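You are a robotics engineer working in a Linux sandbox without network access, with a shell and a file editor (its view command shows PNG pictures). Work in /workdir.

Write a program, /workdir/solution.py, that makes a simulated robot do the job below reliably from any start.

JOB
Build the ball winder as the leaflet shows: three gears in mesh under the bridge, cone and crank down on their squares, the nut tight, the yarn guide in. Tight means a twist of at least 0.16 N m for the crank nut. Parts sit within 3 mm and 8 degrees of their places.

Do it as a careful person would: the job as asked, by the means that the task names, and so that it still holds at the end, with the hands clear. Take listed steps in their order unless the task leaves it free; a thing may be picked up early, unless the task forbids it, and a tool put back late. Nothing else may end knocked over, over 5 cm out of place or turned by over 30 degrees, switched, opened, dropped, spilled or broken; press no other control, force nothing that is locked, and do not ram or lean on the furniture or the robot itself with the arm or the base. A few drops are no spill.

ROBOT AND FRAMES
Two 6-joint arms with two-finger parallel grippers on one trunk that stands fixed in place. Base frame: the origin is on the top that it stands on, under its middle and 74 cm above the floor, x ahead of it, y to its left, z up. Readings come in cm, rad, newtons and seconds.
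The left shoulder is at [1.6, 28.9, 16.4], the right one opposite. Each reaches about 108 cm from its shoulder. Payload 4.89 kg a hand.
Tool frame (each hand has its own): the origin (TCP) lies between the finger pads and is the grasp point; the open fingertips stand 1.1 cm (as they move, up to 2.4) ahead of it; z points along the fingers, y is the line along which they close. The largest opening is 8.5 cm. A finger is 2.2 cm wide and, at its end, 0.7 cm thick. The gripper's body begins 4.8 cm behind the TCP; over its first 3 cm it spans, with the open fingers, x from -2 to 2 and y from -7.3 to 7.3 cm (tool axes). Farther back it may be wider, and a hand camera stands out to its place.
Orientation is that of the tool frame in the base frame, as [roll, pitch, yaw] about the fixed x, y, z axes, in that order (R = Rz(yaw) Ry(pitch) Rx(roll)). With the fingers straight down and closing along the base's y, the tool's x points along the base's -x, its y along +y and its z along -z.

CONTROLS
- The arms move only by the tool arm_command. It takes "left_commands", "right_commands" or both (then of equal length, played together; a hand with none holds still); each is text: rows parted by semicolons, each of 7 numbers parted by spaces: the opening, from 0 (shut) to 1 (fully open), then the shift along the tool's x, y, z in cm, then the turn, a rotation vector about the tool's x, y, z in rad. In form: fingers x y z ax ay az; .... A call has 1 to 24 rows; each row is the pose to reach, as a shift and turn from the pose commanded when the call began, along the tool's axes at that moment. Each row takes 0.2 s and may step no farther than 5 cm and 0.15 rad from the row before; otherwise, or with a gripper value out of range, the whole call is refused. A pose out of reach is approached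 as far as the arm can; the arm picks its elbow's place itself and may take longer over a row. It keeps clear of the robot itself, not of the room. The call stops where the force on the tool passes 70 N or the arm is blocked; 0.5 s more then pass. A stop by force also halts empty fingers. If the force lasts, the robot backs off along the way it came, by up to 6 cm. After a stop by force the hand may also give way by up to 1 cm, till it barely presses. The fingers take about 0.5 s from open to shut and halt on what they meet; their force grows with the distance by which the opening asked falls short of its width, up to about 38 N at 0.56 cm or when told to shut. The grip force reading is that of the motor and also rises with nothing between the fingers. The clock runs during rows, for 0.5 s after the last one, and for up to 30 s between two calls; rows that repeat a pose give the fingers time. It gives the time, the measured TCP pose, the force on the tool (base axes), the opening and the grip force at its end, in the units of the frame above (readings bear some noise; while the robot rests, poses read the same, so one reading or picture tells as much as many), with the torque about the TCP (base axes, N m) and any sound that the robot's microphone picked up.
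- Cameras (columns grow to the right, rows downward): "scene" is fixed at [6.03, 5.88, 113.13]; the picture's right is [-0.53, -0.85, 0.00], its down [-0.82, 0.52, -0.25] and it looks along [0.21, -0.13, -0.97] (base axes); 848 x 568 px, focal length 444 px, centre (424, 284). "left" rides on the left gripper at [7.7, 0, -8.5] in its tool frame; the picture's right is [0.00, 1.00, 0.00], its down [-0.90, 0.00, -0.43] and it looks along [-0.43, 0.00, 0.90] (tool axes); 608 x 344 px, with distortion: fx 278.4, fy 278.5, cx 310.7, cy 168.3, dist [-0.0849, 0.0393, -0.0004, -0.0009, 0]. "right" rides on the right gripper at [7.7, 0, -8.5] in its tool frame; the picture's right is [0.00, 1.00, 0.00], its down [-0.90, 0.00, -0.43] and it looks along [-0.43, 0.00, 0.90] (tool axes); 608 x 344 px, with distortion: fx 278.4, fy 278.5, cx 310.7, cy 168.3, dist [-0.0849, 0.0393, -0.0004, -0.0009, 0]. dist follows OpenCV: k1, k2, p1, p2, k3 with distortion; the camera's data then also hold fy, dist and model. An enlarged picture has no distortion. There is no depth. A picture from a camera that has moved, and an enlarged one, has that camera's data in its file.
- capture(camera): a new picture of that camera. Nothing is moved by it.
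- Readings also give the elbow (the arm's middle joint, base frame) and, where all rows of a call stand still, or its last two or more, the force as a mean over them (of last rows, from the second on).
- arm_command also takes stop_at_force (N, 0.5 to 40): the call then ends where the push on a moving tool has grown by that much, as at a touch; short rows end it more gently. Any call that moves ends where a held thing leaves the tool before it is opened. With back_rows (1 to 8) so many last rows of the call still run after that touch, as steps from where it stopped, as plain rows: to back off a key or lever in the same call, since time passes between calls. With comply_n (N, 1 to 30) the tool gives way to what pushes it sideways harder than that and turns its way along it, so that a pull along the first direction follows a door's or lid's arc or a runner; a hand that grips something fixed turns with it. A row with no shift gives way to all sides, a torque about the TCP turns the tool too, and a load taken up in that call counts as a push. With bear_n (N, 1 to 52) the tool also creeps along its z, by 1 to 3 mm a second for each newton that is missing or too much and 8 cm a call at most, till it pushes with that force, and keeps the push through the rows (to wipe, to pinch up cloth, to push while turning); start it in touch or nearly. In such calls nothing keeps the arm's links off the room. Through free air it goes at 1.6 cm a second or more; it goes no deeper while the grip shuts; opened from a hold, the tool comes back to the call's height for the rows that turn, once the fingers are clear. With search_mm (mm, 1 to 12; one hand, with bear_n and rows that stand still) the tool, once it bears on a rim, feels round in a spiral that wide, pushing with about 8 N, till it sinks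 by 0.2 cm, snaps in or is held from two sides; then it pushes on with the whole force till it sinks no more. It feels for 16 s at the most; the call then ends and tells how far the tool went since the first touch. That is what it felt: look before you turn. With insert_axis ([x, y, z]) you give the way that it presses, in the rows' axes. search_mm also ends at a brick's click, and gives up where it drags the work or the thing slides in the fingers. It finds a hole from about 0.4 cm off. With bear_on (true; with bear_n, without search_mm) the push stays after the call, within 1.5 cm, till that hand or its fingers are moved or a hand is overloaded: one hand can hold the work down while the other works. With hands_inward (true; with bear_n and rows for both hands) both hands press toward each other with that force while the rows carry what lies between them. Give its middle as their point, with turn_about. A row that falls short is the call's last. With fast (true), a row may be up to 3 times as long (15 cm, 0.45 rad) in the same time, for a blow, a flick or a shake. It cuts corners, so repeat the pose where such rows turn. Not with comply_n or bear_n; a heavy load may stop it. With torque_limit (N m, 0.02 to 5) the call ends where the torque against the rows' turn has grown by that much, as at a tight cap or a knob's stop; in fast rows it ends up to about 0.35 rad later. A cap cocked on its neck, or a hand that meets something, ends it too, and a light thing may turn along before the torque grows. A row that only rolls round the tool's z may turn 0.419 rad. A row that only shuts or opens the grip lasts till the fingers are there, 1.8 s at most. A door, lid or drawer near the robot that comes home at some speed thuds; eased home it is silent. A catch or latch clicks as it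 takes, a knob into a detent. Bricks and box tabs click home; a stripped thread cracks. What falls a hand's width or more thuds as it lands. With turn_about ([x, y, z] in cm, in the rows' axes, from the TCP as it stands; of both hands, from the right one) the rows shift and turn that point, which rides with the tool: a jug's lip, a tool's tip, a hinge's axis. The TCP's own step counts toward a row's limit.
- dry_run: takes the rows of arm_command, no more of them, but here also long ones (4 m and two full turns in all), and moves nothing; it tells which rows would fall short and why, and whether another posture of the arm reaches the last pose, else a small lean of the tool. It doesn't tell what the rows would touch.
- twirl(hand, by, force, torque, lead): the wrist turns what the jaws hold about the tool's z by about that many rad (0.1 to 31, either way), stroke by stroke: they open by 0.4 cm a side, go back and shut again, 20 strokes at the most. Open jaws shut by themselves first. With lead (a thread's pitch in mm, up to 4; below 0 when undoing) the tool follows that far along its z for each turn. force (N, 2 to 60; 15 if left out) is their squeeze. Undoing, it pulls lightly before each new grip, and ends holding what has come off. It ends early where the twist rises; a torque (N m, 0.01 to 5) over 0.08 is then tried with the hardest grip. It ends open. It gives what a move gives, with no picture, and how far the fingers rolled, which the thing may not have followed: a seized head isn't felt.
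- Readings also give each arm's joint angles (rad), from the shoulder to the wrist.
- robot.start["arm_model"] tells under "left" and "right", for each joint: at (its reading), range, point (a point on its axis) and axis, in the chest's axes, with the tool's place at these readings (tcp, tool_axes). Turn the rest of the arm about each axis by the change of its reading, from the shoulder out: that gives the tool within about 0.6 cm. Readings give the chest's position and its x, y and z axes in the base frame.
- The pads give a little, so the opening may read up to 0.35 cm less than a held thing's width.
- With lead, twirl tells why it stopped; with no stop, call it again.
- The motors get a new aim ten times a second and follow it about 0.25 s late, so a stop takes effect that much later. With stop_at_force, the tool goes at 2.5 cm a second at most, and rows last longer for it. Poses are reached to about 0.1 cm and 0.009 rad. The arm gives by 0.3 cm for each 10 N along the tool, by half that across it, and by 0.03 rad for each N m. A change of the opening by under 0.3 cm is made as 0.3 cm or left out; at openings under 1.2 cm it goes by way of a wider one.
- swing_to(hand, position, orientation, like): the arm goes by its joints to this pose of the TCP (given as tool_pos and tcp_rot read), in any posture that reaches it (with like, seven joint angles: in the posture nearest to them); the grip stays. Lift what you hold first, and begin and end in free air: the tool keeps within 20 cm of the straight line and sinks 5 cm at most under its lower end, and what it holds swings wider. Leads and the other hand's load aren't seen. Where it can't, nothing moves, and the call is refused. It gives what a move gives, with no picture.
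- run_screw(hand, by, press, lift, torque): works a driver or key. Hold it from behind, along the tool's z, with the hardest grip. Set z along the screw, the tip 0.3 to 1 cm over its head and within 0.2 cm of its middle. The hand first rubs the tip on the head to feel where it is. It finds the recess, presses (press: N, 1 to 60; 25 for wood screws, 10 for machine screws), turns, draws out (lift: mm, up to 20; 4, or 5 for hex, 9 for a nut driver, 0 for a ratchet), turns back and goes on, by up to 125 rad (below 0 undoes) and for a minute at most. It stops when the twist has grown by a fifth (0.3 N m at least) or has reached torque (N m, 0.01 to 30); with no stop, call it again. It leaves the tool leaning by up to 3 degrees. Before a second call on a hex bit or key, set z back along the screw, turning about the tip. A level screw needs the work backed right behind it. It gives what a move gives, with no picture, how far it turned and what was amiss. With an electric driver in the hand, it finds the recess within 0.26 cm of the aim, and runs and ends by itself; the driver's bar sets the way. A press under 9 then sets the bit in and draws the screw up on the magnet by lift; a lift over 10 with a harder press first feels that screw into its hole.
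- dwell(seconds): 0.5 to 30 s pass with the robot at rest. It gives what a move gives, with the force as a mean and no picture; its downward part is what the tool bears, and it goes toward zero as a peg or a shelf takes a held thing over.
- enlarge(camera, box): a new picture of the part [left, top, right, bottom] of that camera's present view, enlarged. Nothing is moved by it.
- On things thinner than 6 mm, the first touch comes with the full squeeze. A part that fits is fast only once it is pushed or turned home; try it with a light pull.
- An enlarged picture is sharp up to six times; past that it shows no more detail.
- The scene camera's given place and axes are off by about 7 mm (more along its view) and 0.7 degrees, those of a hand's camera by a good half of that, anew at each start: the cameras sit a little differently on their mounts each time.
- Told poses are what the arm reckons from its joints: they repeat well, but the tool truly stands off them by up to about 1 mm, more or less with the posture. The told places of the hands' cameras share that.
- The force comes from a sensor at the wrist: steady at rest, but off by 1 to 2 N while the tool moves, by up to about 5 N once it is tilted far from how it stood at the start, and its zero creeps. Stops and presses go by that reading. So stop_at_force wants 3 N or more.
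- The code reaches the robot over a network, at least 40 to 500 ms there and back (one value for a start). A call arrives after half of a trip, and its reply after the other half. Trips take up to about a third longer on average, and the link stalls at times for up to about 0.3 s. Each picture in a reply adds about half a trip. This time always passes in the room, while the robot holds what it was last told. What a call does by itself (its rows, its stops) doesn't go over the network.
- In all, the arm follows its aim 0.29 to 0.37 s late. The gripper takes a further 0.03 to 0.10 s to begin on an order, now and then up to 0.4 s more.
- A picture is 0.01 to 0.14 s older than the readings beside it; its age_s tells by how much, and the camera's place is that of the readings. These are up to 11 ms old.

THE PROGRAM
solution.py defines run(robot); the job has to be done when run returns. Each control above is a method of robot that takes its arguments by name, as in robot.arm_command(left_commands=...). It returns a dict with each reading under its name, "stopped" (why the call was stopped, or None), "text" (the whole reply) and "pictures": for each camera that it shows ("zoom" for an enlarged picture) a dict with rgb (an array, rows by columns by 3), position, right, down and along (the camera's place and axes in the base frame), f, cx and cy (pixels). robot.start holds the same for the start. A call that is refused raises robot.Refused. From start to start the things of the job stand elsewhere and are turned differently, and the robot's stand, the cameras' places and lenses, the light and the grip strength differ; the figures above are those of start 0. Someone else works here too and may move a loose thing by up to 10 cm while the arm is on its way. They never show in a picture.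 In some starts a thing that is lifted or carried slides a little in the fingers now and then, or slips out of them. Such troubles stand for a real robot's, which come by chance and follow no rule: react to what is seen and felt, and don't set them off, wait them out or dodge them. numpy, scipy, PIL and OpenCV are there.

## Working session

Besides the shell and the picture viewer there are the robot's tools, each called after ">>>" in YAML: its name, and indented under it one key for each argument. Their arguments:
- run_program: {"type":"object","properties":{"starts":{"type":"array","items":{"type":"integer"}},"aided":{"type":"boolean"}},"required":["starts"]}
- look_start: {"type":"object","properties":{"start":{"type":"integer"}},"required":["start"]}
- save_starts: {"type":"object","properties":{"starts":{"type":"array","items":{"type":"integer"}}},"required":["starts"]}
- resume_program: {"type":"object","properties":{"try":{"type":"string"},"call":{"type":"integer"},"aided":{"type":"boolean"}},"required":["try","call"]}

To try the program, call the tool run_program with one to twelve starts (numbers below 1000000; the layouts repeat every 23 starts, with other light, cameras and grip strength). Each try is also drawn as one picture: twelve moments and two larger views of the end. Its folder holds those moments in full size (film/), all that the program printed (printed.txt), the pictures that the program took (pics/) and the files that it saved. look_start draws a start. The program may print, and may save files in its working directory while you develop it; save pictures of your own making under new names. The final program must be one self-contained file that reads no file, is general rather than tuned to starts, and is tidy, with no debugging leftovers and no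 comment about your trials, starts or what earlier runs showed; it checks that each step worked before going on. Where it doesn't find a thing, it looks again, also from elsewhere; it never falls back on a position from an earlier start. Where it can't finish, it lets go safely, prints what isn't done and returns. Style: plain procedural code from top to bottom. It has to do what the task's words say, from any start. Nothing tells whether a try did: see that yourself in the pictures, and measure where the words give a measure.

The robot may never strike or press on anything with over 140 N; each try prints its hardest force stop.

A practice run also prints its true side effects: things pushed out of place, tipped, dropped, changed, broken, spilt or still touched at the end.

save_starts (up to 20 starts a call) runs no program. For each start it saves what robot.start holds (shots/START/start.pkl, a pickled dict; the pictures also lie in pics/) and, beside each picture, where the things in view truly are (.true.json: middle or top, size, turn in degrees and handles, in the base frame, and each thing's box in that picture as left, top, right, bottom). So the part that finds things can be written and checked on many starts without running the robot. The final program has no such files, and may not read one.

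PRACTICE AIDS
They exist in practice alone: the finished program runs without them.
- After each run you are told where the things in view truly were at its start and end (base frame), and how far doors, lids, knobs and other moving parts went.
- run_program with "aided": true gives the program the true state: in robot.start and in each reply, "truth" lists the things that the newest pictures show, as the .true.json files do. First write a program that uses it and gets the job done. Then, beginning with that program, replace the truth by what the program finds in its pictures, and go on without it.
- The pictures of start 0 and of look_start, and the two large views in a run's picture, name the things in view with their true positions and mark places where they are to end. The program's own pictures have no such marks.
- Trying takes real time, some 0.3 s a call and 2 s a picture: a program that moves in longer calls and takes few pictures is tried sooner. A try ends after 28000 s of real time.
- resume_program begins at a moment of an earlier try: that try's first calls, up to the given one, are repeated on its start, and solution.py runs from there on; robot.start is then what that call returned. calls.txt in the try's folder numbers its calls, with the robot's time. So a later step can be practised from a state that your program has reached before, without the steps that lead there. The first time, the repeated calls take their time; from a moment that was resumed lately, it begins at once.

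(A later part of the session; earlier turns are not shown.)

View /workdir/v/scenes0.png

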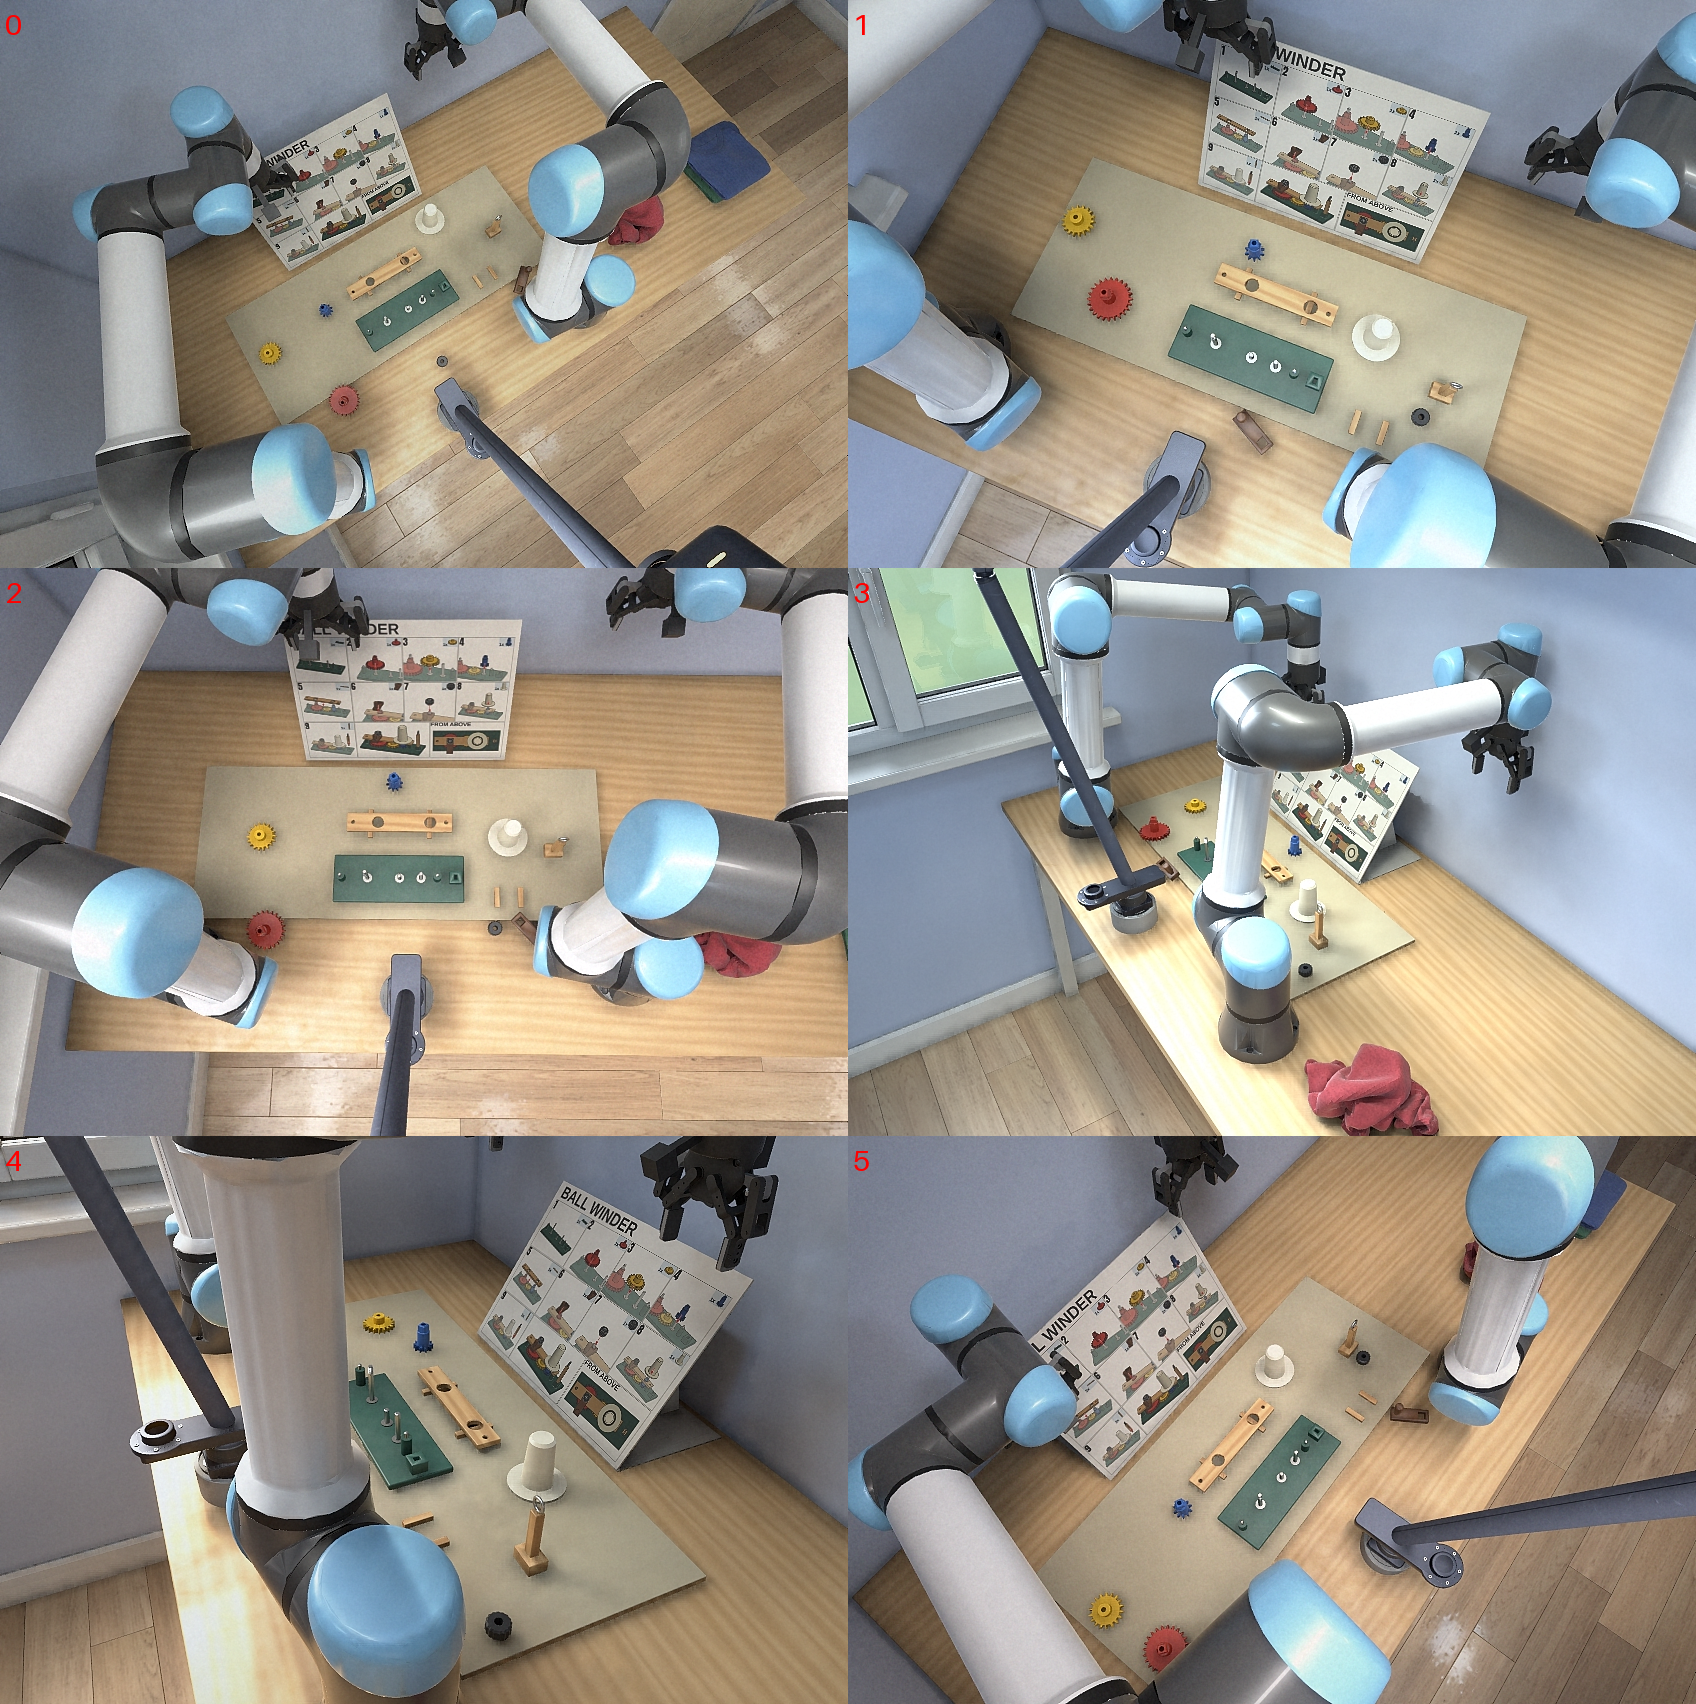

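View /workdir/v/scenes1.png

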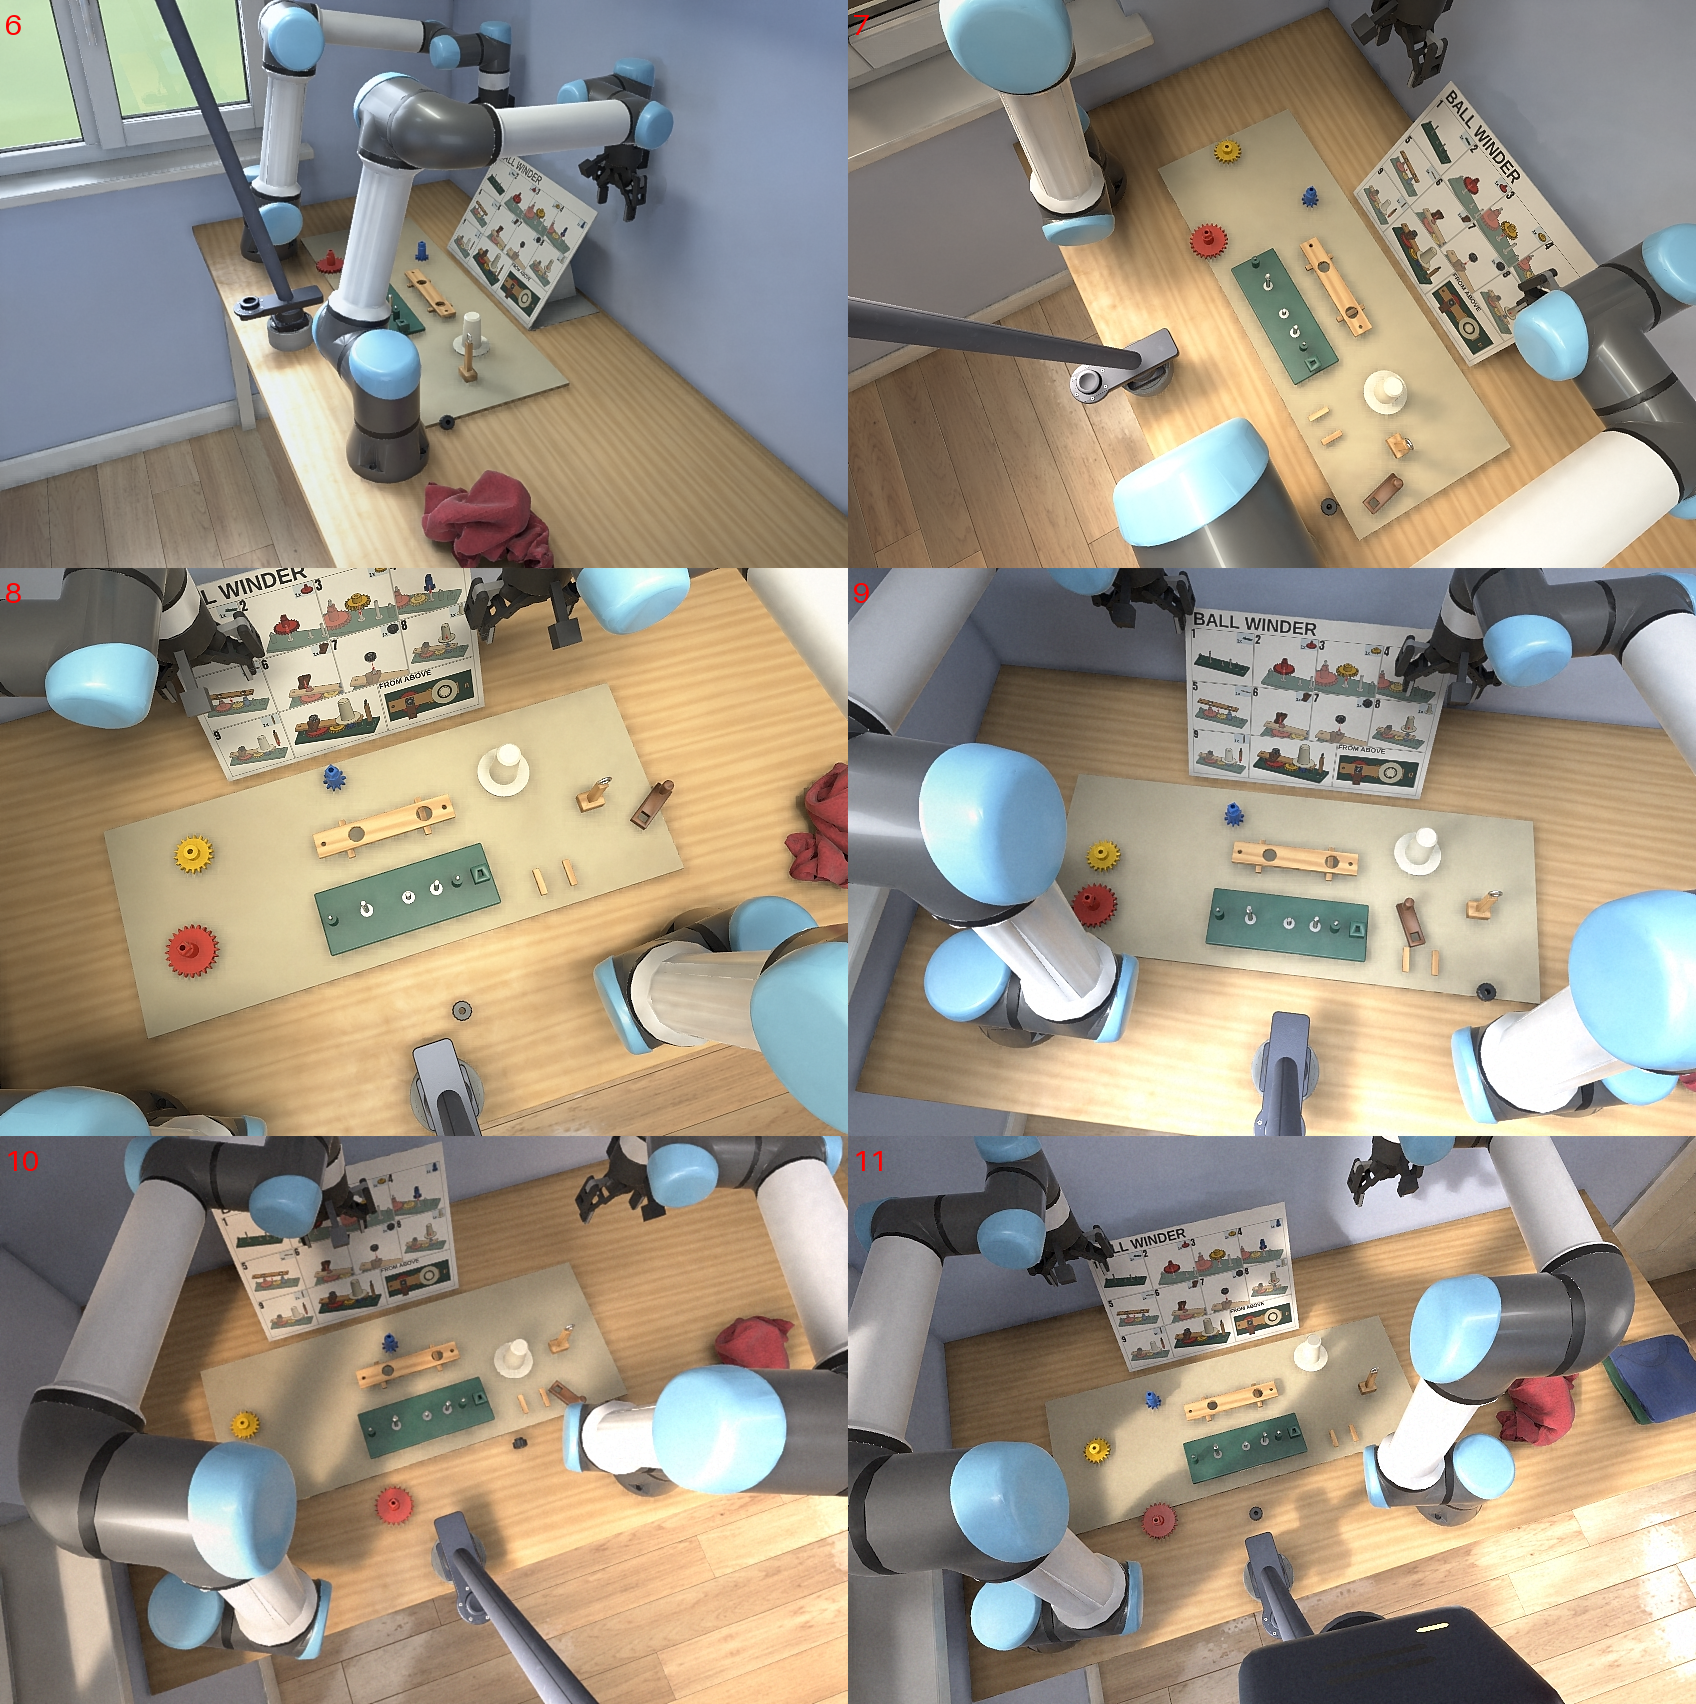

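```bash
cd /workdir; cat > base_lib.py <<'E'
import numpy as np, pickle, time
from scipy.spatial.transform import Rotation as Rot
def Rof(r,h): return Rot.from_euler('xyz',r[h+'_tcp_rot']).as_matrix()
def Pof(r,h): return np.array(r[h+'_tool_pos'],float)
def down(yaw,tilt=0.0):
    return (Rot.from_euler('z',yaw,degrees=True)*Rot.from_euler('y',180+tilt,degrees=True)).as_matrix()
S={}
def goto(robot,h,p,R,g=1.0,step=4.5,**kw):
    while True:
        r=S['r']; p0,R0=Pof(r,h),Rof(r,h)
        d=R0.T@(np.array(p,float)-p0); w=Rot.from_matrix(R0.T@R).as_rotvec()
        n=int(max(1,np.ceil(np.linalg.norm(d)/step),np.ceil(np.linalg.norm(w)/0.14)))
        m=min(n,24)
        rows=';'.join(' '.join('%.4f'%v for v in [g,*(d*k/n),*(w*k/n)]) for k in range(1,m+1))
        S['r']=robot.arm_command(**{h+'_commands':rows},**kw)
        if n<=24 or S['r']['stopped']: return S['r']
E
cat > e1.py <<'E'
def run(robot):
    S['r']=robot.start
    print([m for m in dir(robot) if not m.startswith('_')])
    r=goto(robot,'left',[45,25,36],down(0))
    print(r['text'], list(r['pictures']), list(r))
    r=goto(robot,'right',[35,-3,33],down(0,-25))
    print(r['text'], list(r['pictures']))
    r=robot.capture(camera='right'); print(r['text'])
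    for box in ([150,50,470,231],[150,130,470,311],[200,100,310,210],[310,100,420,210]):
        r=robot.enlarge(camera='right',box=box); print(r['text'], {k:(v if k!='rgb' else v.shape) for k,v in r['pictures']['zoom'].items()})
    r=goto(robot,'right',[27,-3,18],down(0))
    r=robot.enlarge(camera='right',box=[0,0,608,344]); print(r['text'], {k:(v if k!='rgb' else v.shape) for k,v in r['pictures']['zoom'].items()})
    print(robot.dry_run(right_commands='1 10 -30 0 0 0 0; 1 10 -38 15 0 0 0'))
    print(robot.dwell(seconds=0.5))
E
cat base_lib.py e1.py > solution.py
```

```text
(no output)
```

>>> run_program:
  starts: [1]
  aided: true

```text
start 1: the program ran to its end; ended at 9 s after 11 calls; force stops 0; side effects: none; picture: runs/004_start1/film.png
truly, at the start (base frame, cm): large gear middle [23.3, 23.1, 3.3], turned -158.0 degrees; idler gear middle [34.2, 34.5, 2.1], turned -52.0 degrees; small gear middle [40.3, 3.4, 3.3], turned -161.0 degrees; gear bridge middle [34.2, -3.0, 2.2], turned -90.0 degrees; winding cone middle [33.6, -21.2, 4.9], turned -78.0 degrees; winder crank middle [11.8, -7.8, 2.2], turned 62.0 degrees; yarn guide middle [28.7, -34.0, 6.5], turned -90.0 degrees; crank nut middle [23.7, -32.0, 1.9], turned 77.0 degrees; ball winder leaflet middle [58.5, -3.0, 13.3], turned -90.0 degrees; winder project board middle [30.7, -3.0, 1.4], turned -90.0 degrees
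truly, at the end (base frame, cm): large gear middle [23.3, 23.1, 3.3], turned -158.0 degrees; idler gear middle [34.2, 34.5, 2.1], turned -52.0 degrees; small gear middle [40.3, 3.4, 3.3], turned -161.0 degrees; gear bridge middle [34.2, -3.0, 2.2], turned -90.0 degrees; winding cone middle [33.6, -21.2, 4.9], turned -78.0 degrees; winder crank middle [11.8, -7.8, 2.2], turned 62.0 degrees; crank nut middle [23.7, -32.0, 1.9], turned 77.0 degrees; winder base middle [22.7, -3.0, 4.7], turned -90.0 degrees; winder project board middle [30.7, -3.0, 1.4], turned -90.0 degrees; ball winder leaflet middle [58.5, -3.0, 13.3], turned -90.0 degrees
nright_joint angles: [0.766, -0.079, 0.0, 2.082, 2.005, 1.566, 0.771]\nright_elbow: [3.08, -43.82, 58.8]\nchest position: [-0.0, 0.01, 16.41]\nchest axes: [[1.0, 0.0, 0.0], [0.0, 1.0, 0.0], [0.0, 0.0, 1.0]]', 'time': 8.8, 'left_tool_pos': [45.01, 24.99, 35.98], 'left_tcp_rot': [3.141, 0.0, 3.141], 'left_ft_force': [0.5, -0.6, 0.0], 'left_mean force': [0.39, -0.76, 0.06], 'left_moment': [0.08, 0.07, -0.02], 'left_width': 8.51, 'left_grasp_force': 0.0, 'left_joint angles': [0.091, -0.208, 0.0, 1.723, 1.515, 1.571, 0.091], 'left_elbow': [-2.79, 42.11, 58.0], 'right_tool_pos': [27.04, -2.95, 18.09], 'right_tcp_rot': [3.138, -0.003, 3.138], 'right_ft_force': [0.0, 0.3, 0.5], 'right_mean force': [0.12, 0.13, 0.33], 'right_moment': [-0.04, 0.0, 0.01], 'right_width': 8.51, 'right_grasp_force': 0.0, 'right_joint angles': [0.766, -0.079, 0.0, 2.082, 2.005, 1.566, 0.771], 'right_elbow': [3.08, -43.82, 58.8], 'chest position': [-0.0, 0.01, 16.41], 'chest axes': [[1.0, 0.0, 0.0], [0.0, 1.0, 0.0], [0.0, 0.0, 1.0]], 'truth': [{'name': 'large gear', 'centre': [23.3, 23.1, 3.3], 'size': [7.7, 7.7, 4.8], 'yaw': -158.0, 'tilt': 0, 'foot_top_z': [0.9,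 5.7]}, {'name': 'idler gear', 'centre': [34.2, 34.5, 2.1], 'size': [5.9, 5.9, 2.4], 'yaw': -52.0, 'tilt': 0, 'foot_top_z': [0.9, 3.3]}, {'name': 'small gear', 'centre': [40.3, 3.4, 3.3], 'size': [3.5, 3.4, 4.8], 'yaw': -161.0, 'tilt': 0, 'foot_top_z': [0.9, 5.7]}, {'name': 'gear bridge', 'centre': [34.2, -3.0, 2.2], 'size': [21.3, 3.8, 0.9], 'yaw': -90.0, 'tilt': 0, 'foot_top_z': [1.7, 2.6]}, {'name': 'winding cone', 'centre': [33.6, -21.2, 4.9], 'size': [8.0, 8.0, 8.0], 'yaw': -78.0, 'tilt': 0, 'foot_top_z': [0.9, 8.9]}, {'name': 'winder crank', 'centre': [11.8, -7.8, 2.2], 'size': [7.4, 2.6, 4.4], 'yaw': 62.0, 'tilt': 0, 'foot_top_z': [0.0, 4.4]}, {'name': 'yarn guide', 'centre': [28.7, -34.0, 6.5], 'size': [2.1, 1.2, 10.4], 'yaw': -90.0, 'tilt': 0, 'foot_top_z': [1.3, 11.7]}, {'name': 'crank nut', 'centre': [23.7, -32.0, 1.9], 'size': [2.8, 2.8, 1.9], 'yaw': 77.0, 'tilt': 0, 'foot_top_z': [0.9, 2.8]}, {'name': 'winder base', 'centre': [22.7, -3.0, 4.7], 'size': [26.0, 9.6, 7.6], 'yaw': -90.0, 'tilt': 0, 'foot_top_z': [0.9, 8.5]}, {'name': 'winder project board', 'centre': [30.7, -3.0, 1.4], 'size': [82.0, 32.0, 2.7], 'yaw': -90.0, 'tilt': 0, 'foot_top_z': [0.0, 2.7]}, {'name': 'ball winder leaflet', 'centre': [58.5, -3.0, 13.3], 'size': [42.0, 19.3, 26.5], 'yaw': -90.0, 'tilt': 0, 'foot_top_z': [0.0, 26.5]}], 'pictures': {}}
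```

```bash
cd /workdir/runs/004_start1; ls -la . pics film; cat calls.txt; cut -c1-400 printed.txt | grep -v "^left_\|^chest"
```

```text
.:
total 1072
drwxr-xr-x 4 agent agent    4096 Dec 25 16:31 .
drwxr-xr-x 4 agent agent    4096 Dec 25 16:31 ..
-rw-r--r-- 1 agent agent     188 Jan  1  1970 calls.txt
drwxr-xr-x 2 agent agent    4096 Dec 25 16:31 film
-rw-r--r-- 1 agent agent 1060260 Jan  1  1970 film.png
drwxr-xr-x 2 agent agent    4096 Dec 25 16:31 pics
-rw-r--r-- 1 agent agent    8326 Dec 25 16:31 printed.txt
-rw-r--r-- 1 agent agent    1713 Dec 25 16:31 solution.py

film:
total 3488
drwxr-xr-x 2 agent agent   4096 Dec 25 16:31 .
drwxr-xr-x 4 agent agent   4096 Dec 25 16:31 ..
-rw-r--r-- 1 agent agent 317067 Jan  1  1970 00_0s.png
-rw-r--r-- 1 agent agent 317067 Jan  1  1970 01_0s.png
-rw-r--r-- 1 agent agent 317067 Jan  1  1970 02_0s.png
-rw-r--r-- 1 agent agent 278761 Jan  1  1970 03_5s.png
-rw-r--r-- 1 agent agent 278761 Jan  1  1970 04_5s.png
-rw-r--r-- 1 agent agent 278761 Jan  1  1970 05_5s.png
-rw-r--r-- 1 agent agent 278761 Jan  1  1970 06_5s.png
-rw-r--r-- 1 agent agent 278761 Jan  1  1970 07_5s.png
-rw-r--r-- 1 agent agent 278761 Jan  1  1970 08_5s.png
-rw-r--r-- 1 agent agent 300750 Jan  1  1970 09_9s.png
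-rw-r--r-- 1 agent agent 300750 Jan  1  1970 10_9s.png
-rw-r--r-- 1 agent agent 300750 Jan  1  1970 11_9s.png

pics:
total 3020
drwxr-xr-x 2 agent agent   4096 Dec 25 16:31 .
drwxr-xr-x 4 agent agent   4096 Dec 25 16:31 ..
-rw-r--r-- 1 agent agent    274 Jan  1  1970 000_left.json
-rw-r--r-- 1 agent agent 300891 Jan  1  1970 000_left.png
-rw-r--r-- 1 agent agent    272 Jan  1  1970 000_right.json
-rw-r--r-- 1 agent agent 269590 Jan  1  1970 000_right.png
-rw-r--r-- 1 agent agent    196 Jan  1  1970 000_scene.json
-rw-r--r-- 1 agent agent 780377 Jan  1  1970 000_scene.png
-rw-r--r-- 1 agent agent    273 Jan  1  1970 003_right.json
-rw-r--r-- 1 agent agent 274242 Jan  1  1970 003_right.png
-rw-r--r-- 1 agent agent    192 Jan  1  1970 004_zoom.json
-rw-r--r-- 1 agent agent 280369 Jan  1  1970 004_zoom.png
-rw-r--r-- 1 agent agent    192 Jan  1  1970 005_zoom.json
-rw-r--r-- 1 agent agent 283952 Jan  1  1970 005_zoom.png
-rw-r--r-- 1 agent agent    193 Jan  1  1970 006_zoom.json
-rw-r--r-- 1 agent agent 283334 Jan  1  1970 006_zoom.png
-rw-r--r-- 1 agent agent    193 Jan  1  1970 008_zoom.json
-rw-r--r-- 1 agent agent 280369 Jan  1  1970 008_zoom.png
-rw-r--r-- 1 agent agent    190 Jan  1  1970 010_zoom.json
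-rw-r--r-- 1 agent agent 274722 Jan  1  1970 010_zoom.png
1 1.6 s arm_command
2 4.2 s arm_command
3 4.3 s capture
4 4.6 s enlarge
5 4.8 s enlarge
6 5.1 s enlarge
7 5.3 s enlarge
8 7.2 s arm_command
9 7.4 s enlarge
10 7.6 s dry_run
11 8.8 s dwell
['Refused', 'start']
time: 1.6
right_tool_pos: [54.55, -36.22, 30.13]
right_tcp_rot: [3.141, 0.0, -3.142]
right_ft_force: [0.0, 0.0, -0.1]
right_moment: [0.0, -0.01, 0.0]
right_width: 8.51
right_grasp_force: 0.1
right_joint angles: [-0.159, -0.045, 0.0, 1.731, 1.686, 1.571, -0.161]
right_elbow: [4.19, -41.0, 58.88]
left joints allow a turn about the tool's z of: [3.142, -2.967]
time: 4.2
right_tool_pos: [34.9, -2.98, 32.91]
right_tcp_rot: [-3.136, 0.438, -3.136]
right_ft_force: [-0.1, -0.6, 0.2]
right_moment: [0.1, -0.01, 0.01]
right_width: 8.51
right_grasp_force: 0.1
right_joint angles: [0.812, -0.164, 0.0, 1.902, 2.047, 1.887, 0.759]
right_elbow: [0.69, -46.58, 58.3]
right joints allow a turn about the tool's z of: [2.269, -3.665]
taken
1.83 times; it has an f, cx and cy of its own {'position': array([24.33, -3.03, 37.33]), 'right': array([-0.0041,  1.    , -0.0034]), 'down': array([0.6355, 0.0053, 0.7721]), 'along': array([ 0.7721,  0.001 , -0.6355]), 'f': 510.8, 'cx': 304.7, 'cy': 225.8, 'age_s': 0.031, 'rgb': (346, 608, 3)}
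1.83 times; it has an f, cx and cy of its own {'position': array([24.33, -3.04, 37.34]), 'right': array([-0.0042,  1.    , -0.0033]), 'down': array([0.6357, 0.0053, 0.7719]), 'along': array([ 0.7719,  0.0011, -0.6357]), 'f': 508.6, 'cx': 304.6, 'cy': 72.9, 'age_s': 0.048, 'rgb': (346, 608, 3)}
3.09 times; it has an f, cx and cy of its own {'position': array([24.34, -3.04, 37.34]), 'right': array([-0.0042,  1.    , -0.0033]), 'down': array([0.6357, 0.0053, 0.7719]), 'along': array([ 0.7719,  0.0011, -0.6357]), 'f': 861.6, 'cx': 478.9, 'cy': 214.7, 'age_s': 0.041, 'rgb': (346, 608, 3)}
3.09 times; it has an f, cx and cy of its own {'position': array([24.34, -3.04, 37.34]), 'right': array([-0.0042,  1.    , -0.0034]), 'down': array([0.6357, 0.0053, 0.7719]), 'along': array([ 0.7719,  0.0011, -0.6357]), 'f': 860.3, 'cx': 132.9, 'cy': 214.6, 'age_s': 0.024, 'rgb': (346, 608, 3)}
0.96 times; it has an f, cx and cy of its own {'position': array([19.34, -2.94, 26.57]), 'right': array([0.0038, 1.    , 0.0037]), 'down': array([ 0.9041, -0.005 ,  0.4275]), 'along': array([ 0.4275,  0.0017, -0.9041]), 'f': 266.2, 'cx': 309.3, 'cy': 168.9, 'age_s': 0.04, 'rgb': (346, 608, 3)}
{'stopped': None, 'text': "right hand would fall short: row 1, 2 (row 1: the arm would meet the robot's body; short by 2.8 cm and 0.0 rad; no clear posture reaches the last pose from here)", 'right hand would fall short': "row 1, 2 (row 1: the arm would meet the robot's body; short by 2.8 cm and 0.0 rad; no clear posture reaches the last pose from here)", 'truth': [{'name': 'large gear', 'centre':
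{'stopped': None, 'text': 'time: 8.8\nleft_tool_pos: [45.01, 24.99, 35.98]\nleft_tcp_rot: [3.141, 0.0, 3.141]\nleft_ft_force: [0.5, -0.6, 0.0]\nleft_mean force: [0.39, -0.76, 0.06]\nleft_moment: [0.08, 0.07, -0.02]\nleft_width: 8.51\nleft_grasp_force: 0.0\nleft_joint angles: [0.091, -0.208, 0.0, 1.723, 1.515, 1.571, 0.091]\nleft_elbow: [-2.79, 42.11, 58.0]\nright_tool_pos: [27.04, -2.95, 18.09]\nr
```

```bash
cd /workdir/runs/004_start1; grep -n "chest axes" printed.txt | cut -c1-900 | head -2; python3 -c "
from PIL import Image
W=Image.new('RGB',(608*2,346*3))
for i,n in enumerate(['003_right','004_zoom','005_zoom','006_zoom','008_zoom','010_zoom']):
    W.paste(Image.open(f'pics/{n}.png'),(608*(i%2),346*(i//2)))
W.save('/workdir/v/a.png')"
```

```text
21:chest axes: [[1.0, 0.0001, 0.0], [-0.0001, 1.0, 0.0], [0.0, 0.0, 1.0]] [] ['stopped', 'text', 'time', 'left_tool_pos', 'left_tcp_rot', 'left_ft_force', 'left_moment', 'left_width', 'left_grasp_force', 'left_joint angles', 'left_elbow', 'right_tool_pos', 'right_tcp_rot', 'right_ft_force', 'right_moment', 'right_width', 'right_grasp_force', 'right_joint angles', 'right_elbow', "left joints allow a turn about the tool's z of", 'chest position', 'chest axes', 'truth', 'pictures']
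41:chest axes: [[1.0, 0.0, 0.0], [0.0, 1.0, 0.0], [0.0, 0.0, 1.0]] []
```

View /workdir/v/a.png

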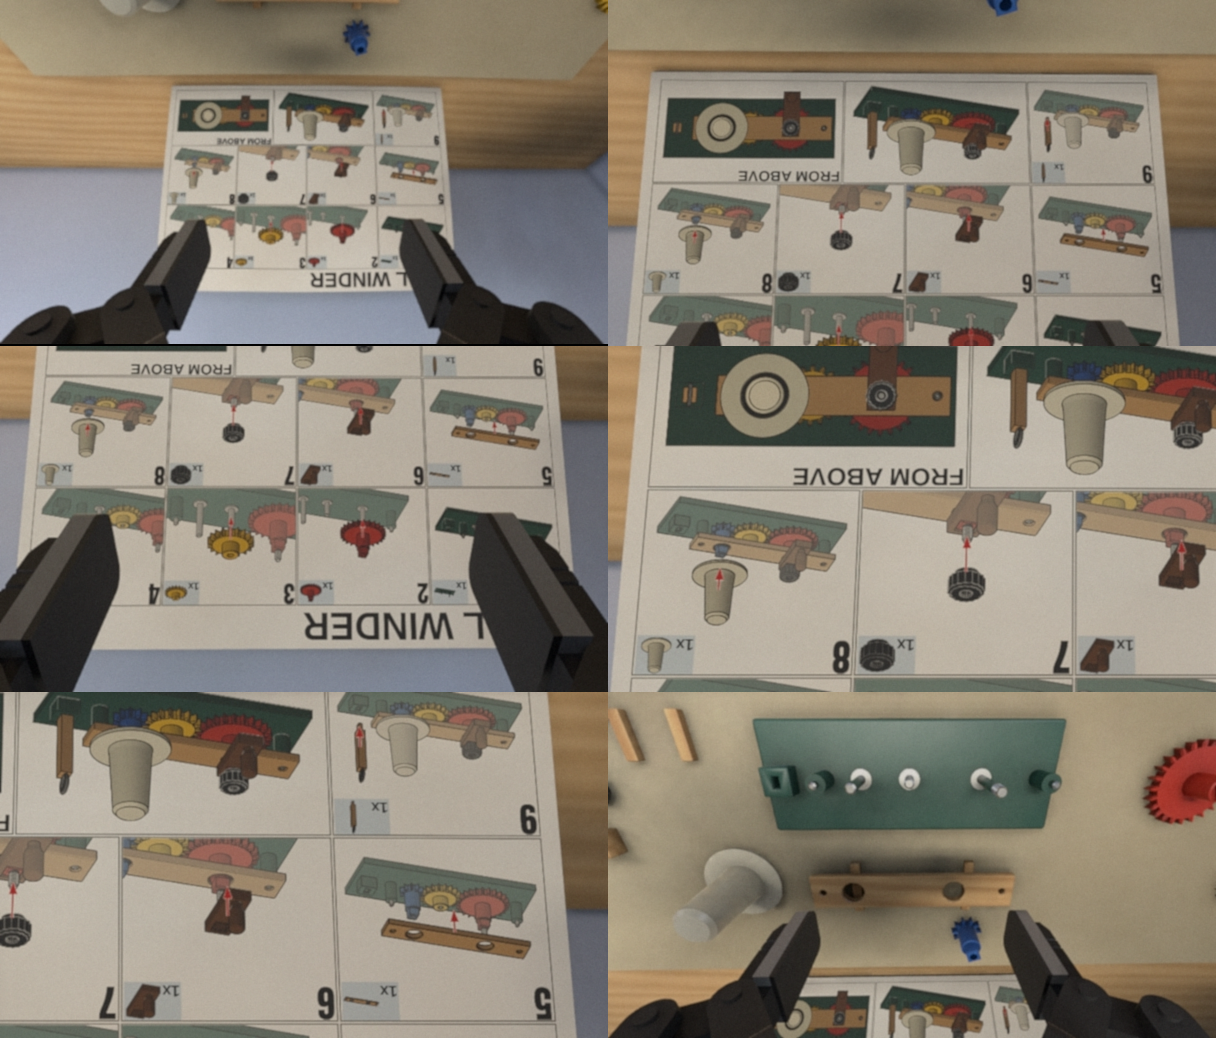

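View /workdir/runs/004_start1/film.png

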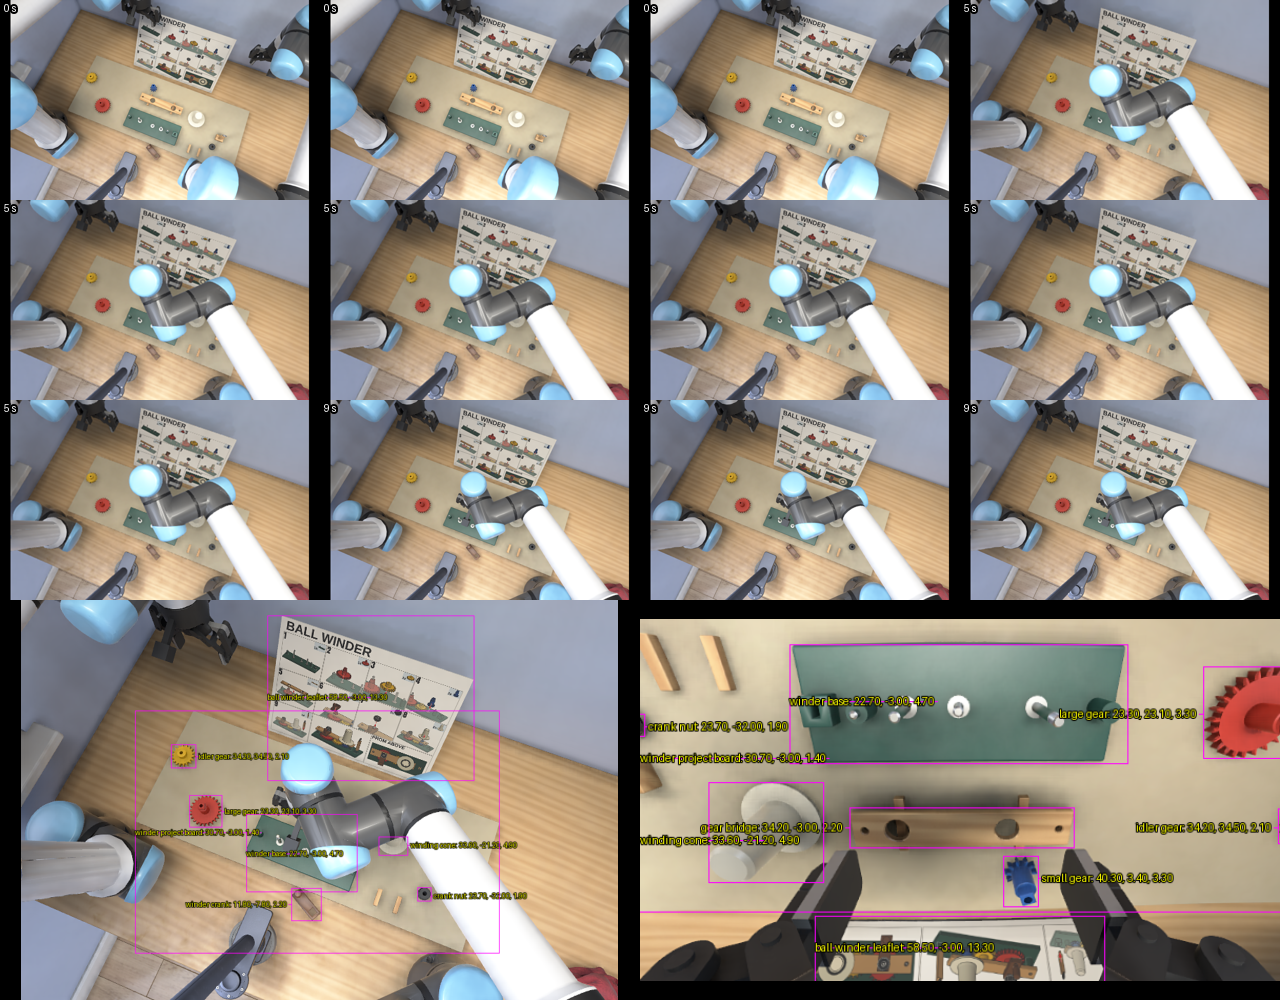

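```bash
cd /workdir; cat >> base_lib.py <<'E'
SHOTS=[]
def campose(h):
    r=S['r']; p,R=Pof(r,h),Rof(r,h)
    return p+R@[7.7,0,-8.5], R@np.array([[0,1,0],[-0.9028,0,-0.43],[-0.43,0,0.9028]]).T
def zoom(robot,h,X,size,tag=''):
    c,Rc=campose(h); q=Rc.T@(np.array(X,float)-c)
    x,y=q[0]/q[2],q[1]/q[2]; r2=x*x+y*y; k=1-0.0849*r2+0.0393*r2*r2
    u,v=310.7+278.4*x*k,168.3+278.4*y*k
    hh=max(28.7,278.4*size/2/q[2]); hh=min(hh,172); hw=hh*608/344
    u=np.clip(u,hw,608-hw); v=np.clip(v,hh,344-hh)
    r=robot.enlarge(camera=h,box=[int(round(a)) for a in (u-hw,v-hh,u+hw,v+hh)])
    p=dict(r['pictures']['zoom']); p.update(tag=tag,hand=h,P=Pof(S['r'],h),R=Rof(S['r'],h),width=S['r'][h+'_width'])
    SHOTS.append(p); return p
def view(robot,h,X,dist,yaw,tilt=0,g=1.0,off=0.0):
    R=down(yaw,tilt)
    a=np.array([-0.43,0,0.9028])+off*np.array([0.9028,0,0.43]); a/=np.linalg.norm(a)
    p=np.array(X,float)-R@a*dist-R@[7.7,0,-8.5]
    goto(robot,h,p,R,g); S['r']=robot.dwell(seconds=0.5)
    print('view',h,np.round(p,1),np.round(Pof(S['r'],h),1),S['r']['stopped'])
def save():
    pickle.dump(SHOTS,open('shots.pkl','wb'))
E
cat > e2.py <<'E'
def run(robot):
    S['r']=robot.start
    goto(robot,'left',[45,35,36],down(0))
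    goto(robot,'right',[35,-3,33],down(0,-25)); S['r']=robot.dwell(seconds=0.5)
    for box in ([170,88,276,148],[272,88,378,148],[360,88,466,148],[160,145,266,205],[230,145,336,205],[300,145,406,205],[365,145,471,205],[230,200,350,268]):
        robot.enlarge(camera='right',box=box)
    h='right'
    # base, from the side
    for y in (-12,-7,-2,5):
        view(robot,h,[22.7,y,4],20,0,-20); zoom(robot,h,[22.7,y,4.5],9,'base_side')
    for y in (-12,-7,-2,5):
        view(robot,h,[22.7,y,4],24,0,20); zoom(robot,h,[22.7,y,2.5],6,'base_top')
    for y in (-10,4):
        view(robot,h,[34.2,y,2.5],22,0,15); zoom(robot,h,[34.2,y,2.5],5.5,'bridge')
    view(robot,h,[40.3,3.4,3.3],20,0,-20); zoom(robot,h,[40.3,3.4,3.3],6.5,'small')
    view(robot,h,[40.3,3.4,3.3],24,0,20); zoom(robot,h,[40.3,3.4,3.3],5,'small')
    goto(robot,h,[35,-15,22],down(0))
    view(robot,h,[33.6,-21.2,4.9],26,0,-20); zoom(robot,h,[33.6,-21.2,4.9],12,'cone')
    view(robot,h,[33.6,-21.2,4.9],28,0,20); zoom(robot,h,[33.6,-21.2,4.9],11,'cone')
    view(robot,h,[28.7,-34,6.5],28,45,-25); zoom(robot,h,[28.7,-34,6.5],12,'guide')
    view(robot,h,[28.7,-34,6.5],28,0,10); zoom(robot,h,[28.7,-34,6.5],8,'guide')
    view(robot,h,[23.7,-32,2],26,90,15); zoom(robot,h,[23.7,-32,2],4,'nut')
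    goto(robot,h,[25,-10,22],down(90))
    view(robot,h,[11.8,-7.8,2.2],22,150,0); zoom(robot,h,[11.8,-7.8,2.2],7,'crank')
    view(robot,h,[11.8,-7.8,2.2],22,90,0); zoom(robot,h,[11.8,-7.8,2.2],9,'crank')
    goto(robot,h,[35,-30,25],down(90))
    h='left'
    view(robot,h,[34.2,34.5,2.1],18,0,-20); zoom(robot,h,[34.2,34.5,2.1],6,'idler')
    view(robot,h,[34.2,34.5,2.1],20,0,22); zoom(robot,h,[34.2,34.5,2.1],7,'idler')
    view(robot,h,[23.3,23.1,3.3],20,-45,-20); zoom(robot,h,[23.3,23.1,3.3],8,'large')
    view(robot,h,[23.3,23.1,3.3],22,-45,22); zoom(robot,h,[23.3,23.1,3.3],9,'large')
    save()
E
cat base_lib.py e2.py > solution.py
```

```text
(no output)
```

>>> run_program:
  starts: [1]

```text
start 1: the program ran to its end; ended at 88 s after 83 calls; force stops 0; side effects: none; picture: runs/005_start1/film.png
truly, at the start (base frame, cm): large gear middle [23.3, 23.1, 3.3], turned -158.0 degrees; idler gear middle [34.2, 34.5, 2.1], turned -52.0 degrees; small gear middle [40.3, 3.4, 3.3], turned -161.0 degrees; gear bridge middle [34.2, -3.0, 2.2], turned -90.0 degrees; winding cone middle [33.6, -21.2, 4.9], turned -78.0 degrees; winder crank middle [11.8, -7.8, 2.2], turned 62.0 degrees; yarn guide middle [28.7, -34.0, 6.5], turned -90.0 degrees; crank nut middle [23.7, -32.0, 1.9], turned 77.0 degrees; ball winder leaflet middle [58.5, -3.0, 13.3], turned -90.0 degrees; winder project board middle [30.7, -3.0, 1.4], turned -90.0 degrees
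truly, at the end (base frame, cm): large gear middle [23.3, 23.1, 3.3], turned -158.0 degrees; small gear middle [40.3, 3.4, 3.3], turned -161.0 degrees; gear bridge middle [34.2, -3.0, 2.2], turned -90.0 degrees; winding cone middle [33.6, -21.2, 4.9], turned -78.0 degrees; winder crank middle [11.8, -7.8, 2.2], turned 62.0 degrees; yarn guide middle [28.7, -34.0, 6.5], turned -90.0 degrees; crank nut middle [23.7, -32.0, 1.9], turned 77.0 degrees; winder base middle [22.7, -3.0, 4.7], turned -90.0 degrees; winder project board middle [30.7, -3.0, 1.4], turned -90.0 degrees; ball winder leaflet middle [58.5, -3.0, 13.3], turned -90.0 degrees
view right [ 18.6 -12.   12.7] [ 18.6 -12.   12.7] None
view right [18.6 -7.  12.7] [18.5 -7.  12.6] None
view right [18.6 -2.  12.7] [18.6 -2.  12.7] None
view right [18.6  5.  12.7] [18.6  5.  12.7] None
view right [ 24.7 -12.   17.3] [ 24.8 -12.   17.4] None
view right [24.7 -7.  17.3] [24.7 -7.  17.2] None
view right [24.7 -2.  17.3] [24.8 -2.  17.2] None
view right [24.7  5.  17.3] [24.7  5.  17.3] None
view right [ 35.4 -10.   13.9] [ 35.4 -10.   13.9] None
view right [35.4  4.  13.9] [35.5  4.1 13.9] None
view right [36.2  3.4 12. ] [36.3  3.3 12. ] None
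view right [42.3  3.4 16.6] [42.3  3.5 16.6] None
view right [ 25.2 -21.2  17.8] [ 25.2 -21.2  17.8] None
view right [ 35.3 -21.2  22.2] [ 35.2 -21.3  22.2] None
view right [ 20.9 -41.8  19.9] [ 25.8 -34.8  20.6] None
view right [ 27.3 -34.   23.8] [ 27.3 -34.   23.8] None
view right [ 23.7 -31.5  17.4] [ 23.7 -31.4  17.4] None
view right [13.3 -8.7 13.6] [13.3 -8.6 13.6] None
view right [11.8 -9.6 13.6] [11.8 -9.5 13.6] None
view left [31.5 34.5  9.4] [32.5 34.5 11.2] None
view left [36.9 34.5 11.3] [37.  34.4 11.3] None
view left [20.4 26.  12. ] [24.7 28.2 11.8] None
view left [25.2 21.2 14.5] [25.2 21.3 14.5] None
```

```bash
cd /workdir; ls runs runs/005*/ runs/005*/pics; cat runs/005*/printed.txt
```

```text
runs:
002_start1
004_start1
005_start1

runs/005_start1/:
calls.txt
film
film.png
pics
printed.txt
shots.pkl
solution.py

runs/005_start1/pics:
000_left.json
000_left.png
000_right.json
000_right.png
000_scene.json
000_scene.png
005_zoom.json
005_zoom.png
006_zoom.json
006_zoom.png
007_zoom.json
007_zoom.png
008_zoom.json
008_zoom.png
009_zoom.json
009_zoom.png
010_zoom.json
010_zoom.png
011_zoom.json
011_zoom.png
012_zoom.json
012_zoom.png
016_zoom.json
016_zoom.png
019_zoom.json
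019_zoom.png
023_zoom.json
023_zoom.png
026_zoom.json
026_zoom.png
030_zoom.json
030_zoom.png
033_zoom.json
033_zoom.png
037_zoom.json
037_zoom.png
040_zoom.json
040_zoom.png
044_zoom.json
044_zoom.png
047_zoom.json
047_zoom.png
051_zoom.json
051_zoom.png
054_zoom.json
054_zoom.png
059_zoom.json
059_zoom.png
063_zoom.json
063_zoom.png
066_zoom.json
066_zoom.png
070_zoom.json
070_zoom.png
074_zoom.json
074_zoom.png
079_zoom.json
079_zoom.png
082_zoom.json
082_zoom.png
087_zoom.json
087_zoom.png
091_zoom.json
091_zoom.png
094_zoom.json
094_zoom.png
098_zoom.json
098_zoom.png
view right [ 18.6 -12.   12.7] [ 18.6 -12.   12.7] None
view right [18.6 -7.  12.7] [18.5 -7.  12.6] None
view right [18.6 -2.  12.7] [18.6 -2.  12.7] None
view right [18.6  5.  12.7] [18.6  5.  12.7] None
view right [ 24.7 -12.   17.3] [ 24.8 -12.   17.4] None
view right [24.7 -7.  17.3] [24.7 -7.  17.2] None
view right [24.7 -2.  17.3] [24.8 -2.  17.2] None
view right [24.7  5.  17.3] [24.7  5.  17.3] None
view right [ 35.4 -10.   13.9] [ 35.4 -10.   13.9] None
view right [35.4  4.  13.9] [35.5  4.1 13.9] None
view right [36.2  3.4 12. ] [36.3  3.3 12. ] None
view right [42.3  3.4 16.6] [42.3  3.5 16.6] None
view right [ 25.2 -21.2  17.8] [ 25.2 -21.2  17.8] None
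view right [ 35.3 -21.2  22.2] [ 35.2 -21.3  22.2] None
view right [ 20.9 -41.8  19.9] [ 25.8 -34.8  20.6] None
view right [ 27.3 -34.   23.8] [ 27.3 -34.   23.8] None
view right [ 23.7 -31.5  17.4] [ 23.7 -31.4  17.4] None
view right [13.3 -8.7 13.6] [13.3 -8.6 13.6] None
view right [11.8 -9.6 13.6] [11.8 -9.5 13.6] None
view left [31.5 34.5  9.4] [32.5 34.5 11.2] None
view left [36.9 34.5 11.3] [37.  34.4 11.3] None
view left [20.4 26.  12. ] [24.7 28.2 11.8] None
view left [25.2 21.2 14.5] [25.2 21.3 14.5] None
```

```bash
cd /workdir; cat > mont.py <<'E'
import sys,glob
from PIL import Image, ImageDraw
def mont(files,out,cols=3,rot=False,scale=1.0):
    ims=[Image.open(f).convert('RGB') if isinstance(f,str) else Image.fromarray(f) for f in files]
    w=int(max(i.width for i in ims)*scale); h=int(max(i.height for i in ims)*scale)
    W=Image.new('RGB',(w*cols,h*((len(ims)+cols-1)//cols)))
    for i,(f,im) in enumerate(zip(files,ims)):
        if rot: im=im.rotate(180)
        if scale!=1: im=im.resize((int(im.width*scale),int(im.height*scale)),Image.LANCZOS)
        ImageDraw.Draw(im).text((3,3),f.split('/')[-1][:-4] if isinstance(f,str) else str(i),fill='magenta',font_size=14)
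        W.paste(im,(w*(i%cols),h*(i//cols)))
    W.save(out)
if __name__=='__main__':
    a=sys.argv[1:]; rot='-r' in a; a=[x for x in a if x!='-r']
    mont(a[3:],a[0],int(a[1]),rot,float(a[2]))
E
F=(runs/005_start1/pics/*zoom.png); python3 mont.py -r v/a.png 3 1 ${F[@]:0:8}; python3 mont.py -r v/b.png 3 1 ${F[@]:8:12};  python3 mont.py -r v/c.png 3 1 ${F[@]:20}
```

```text
(no output)
```

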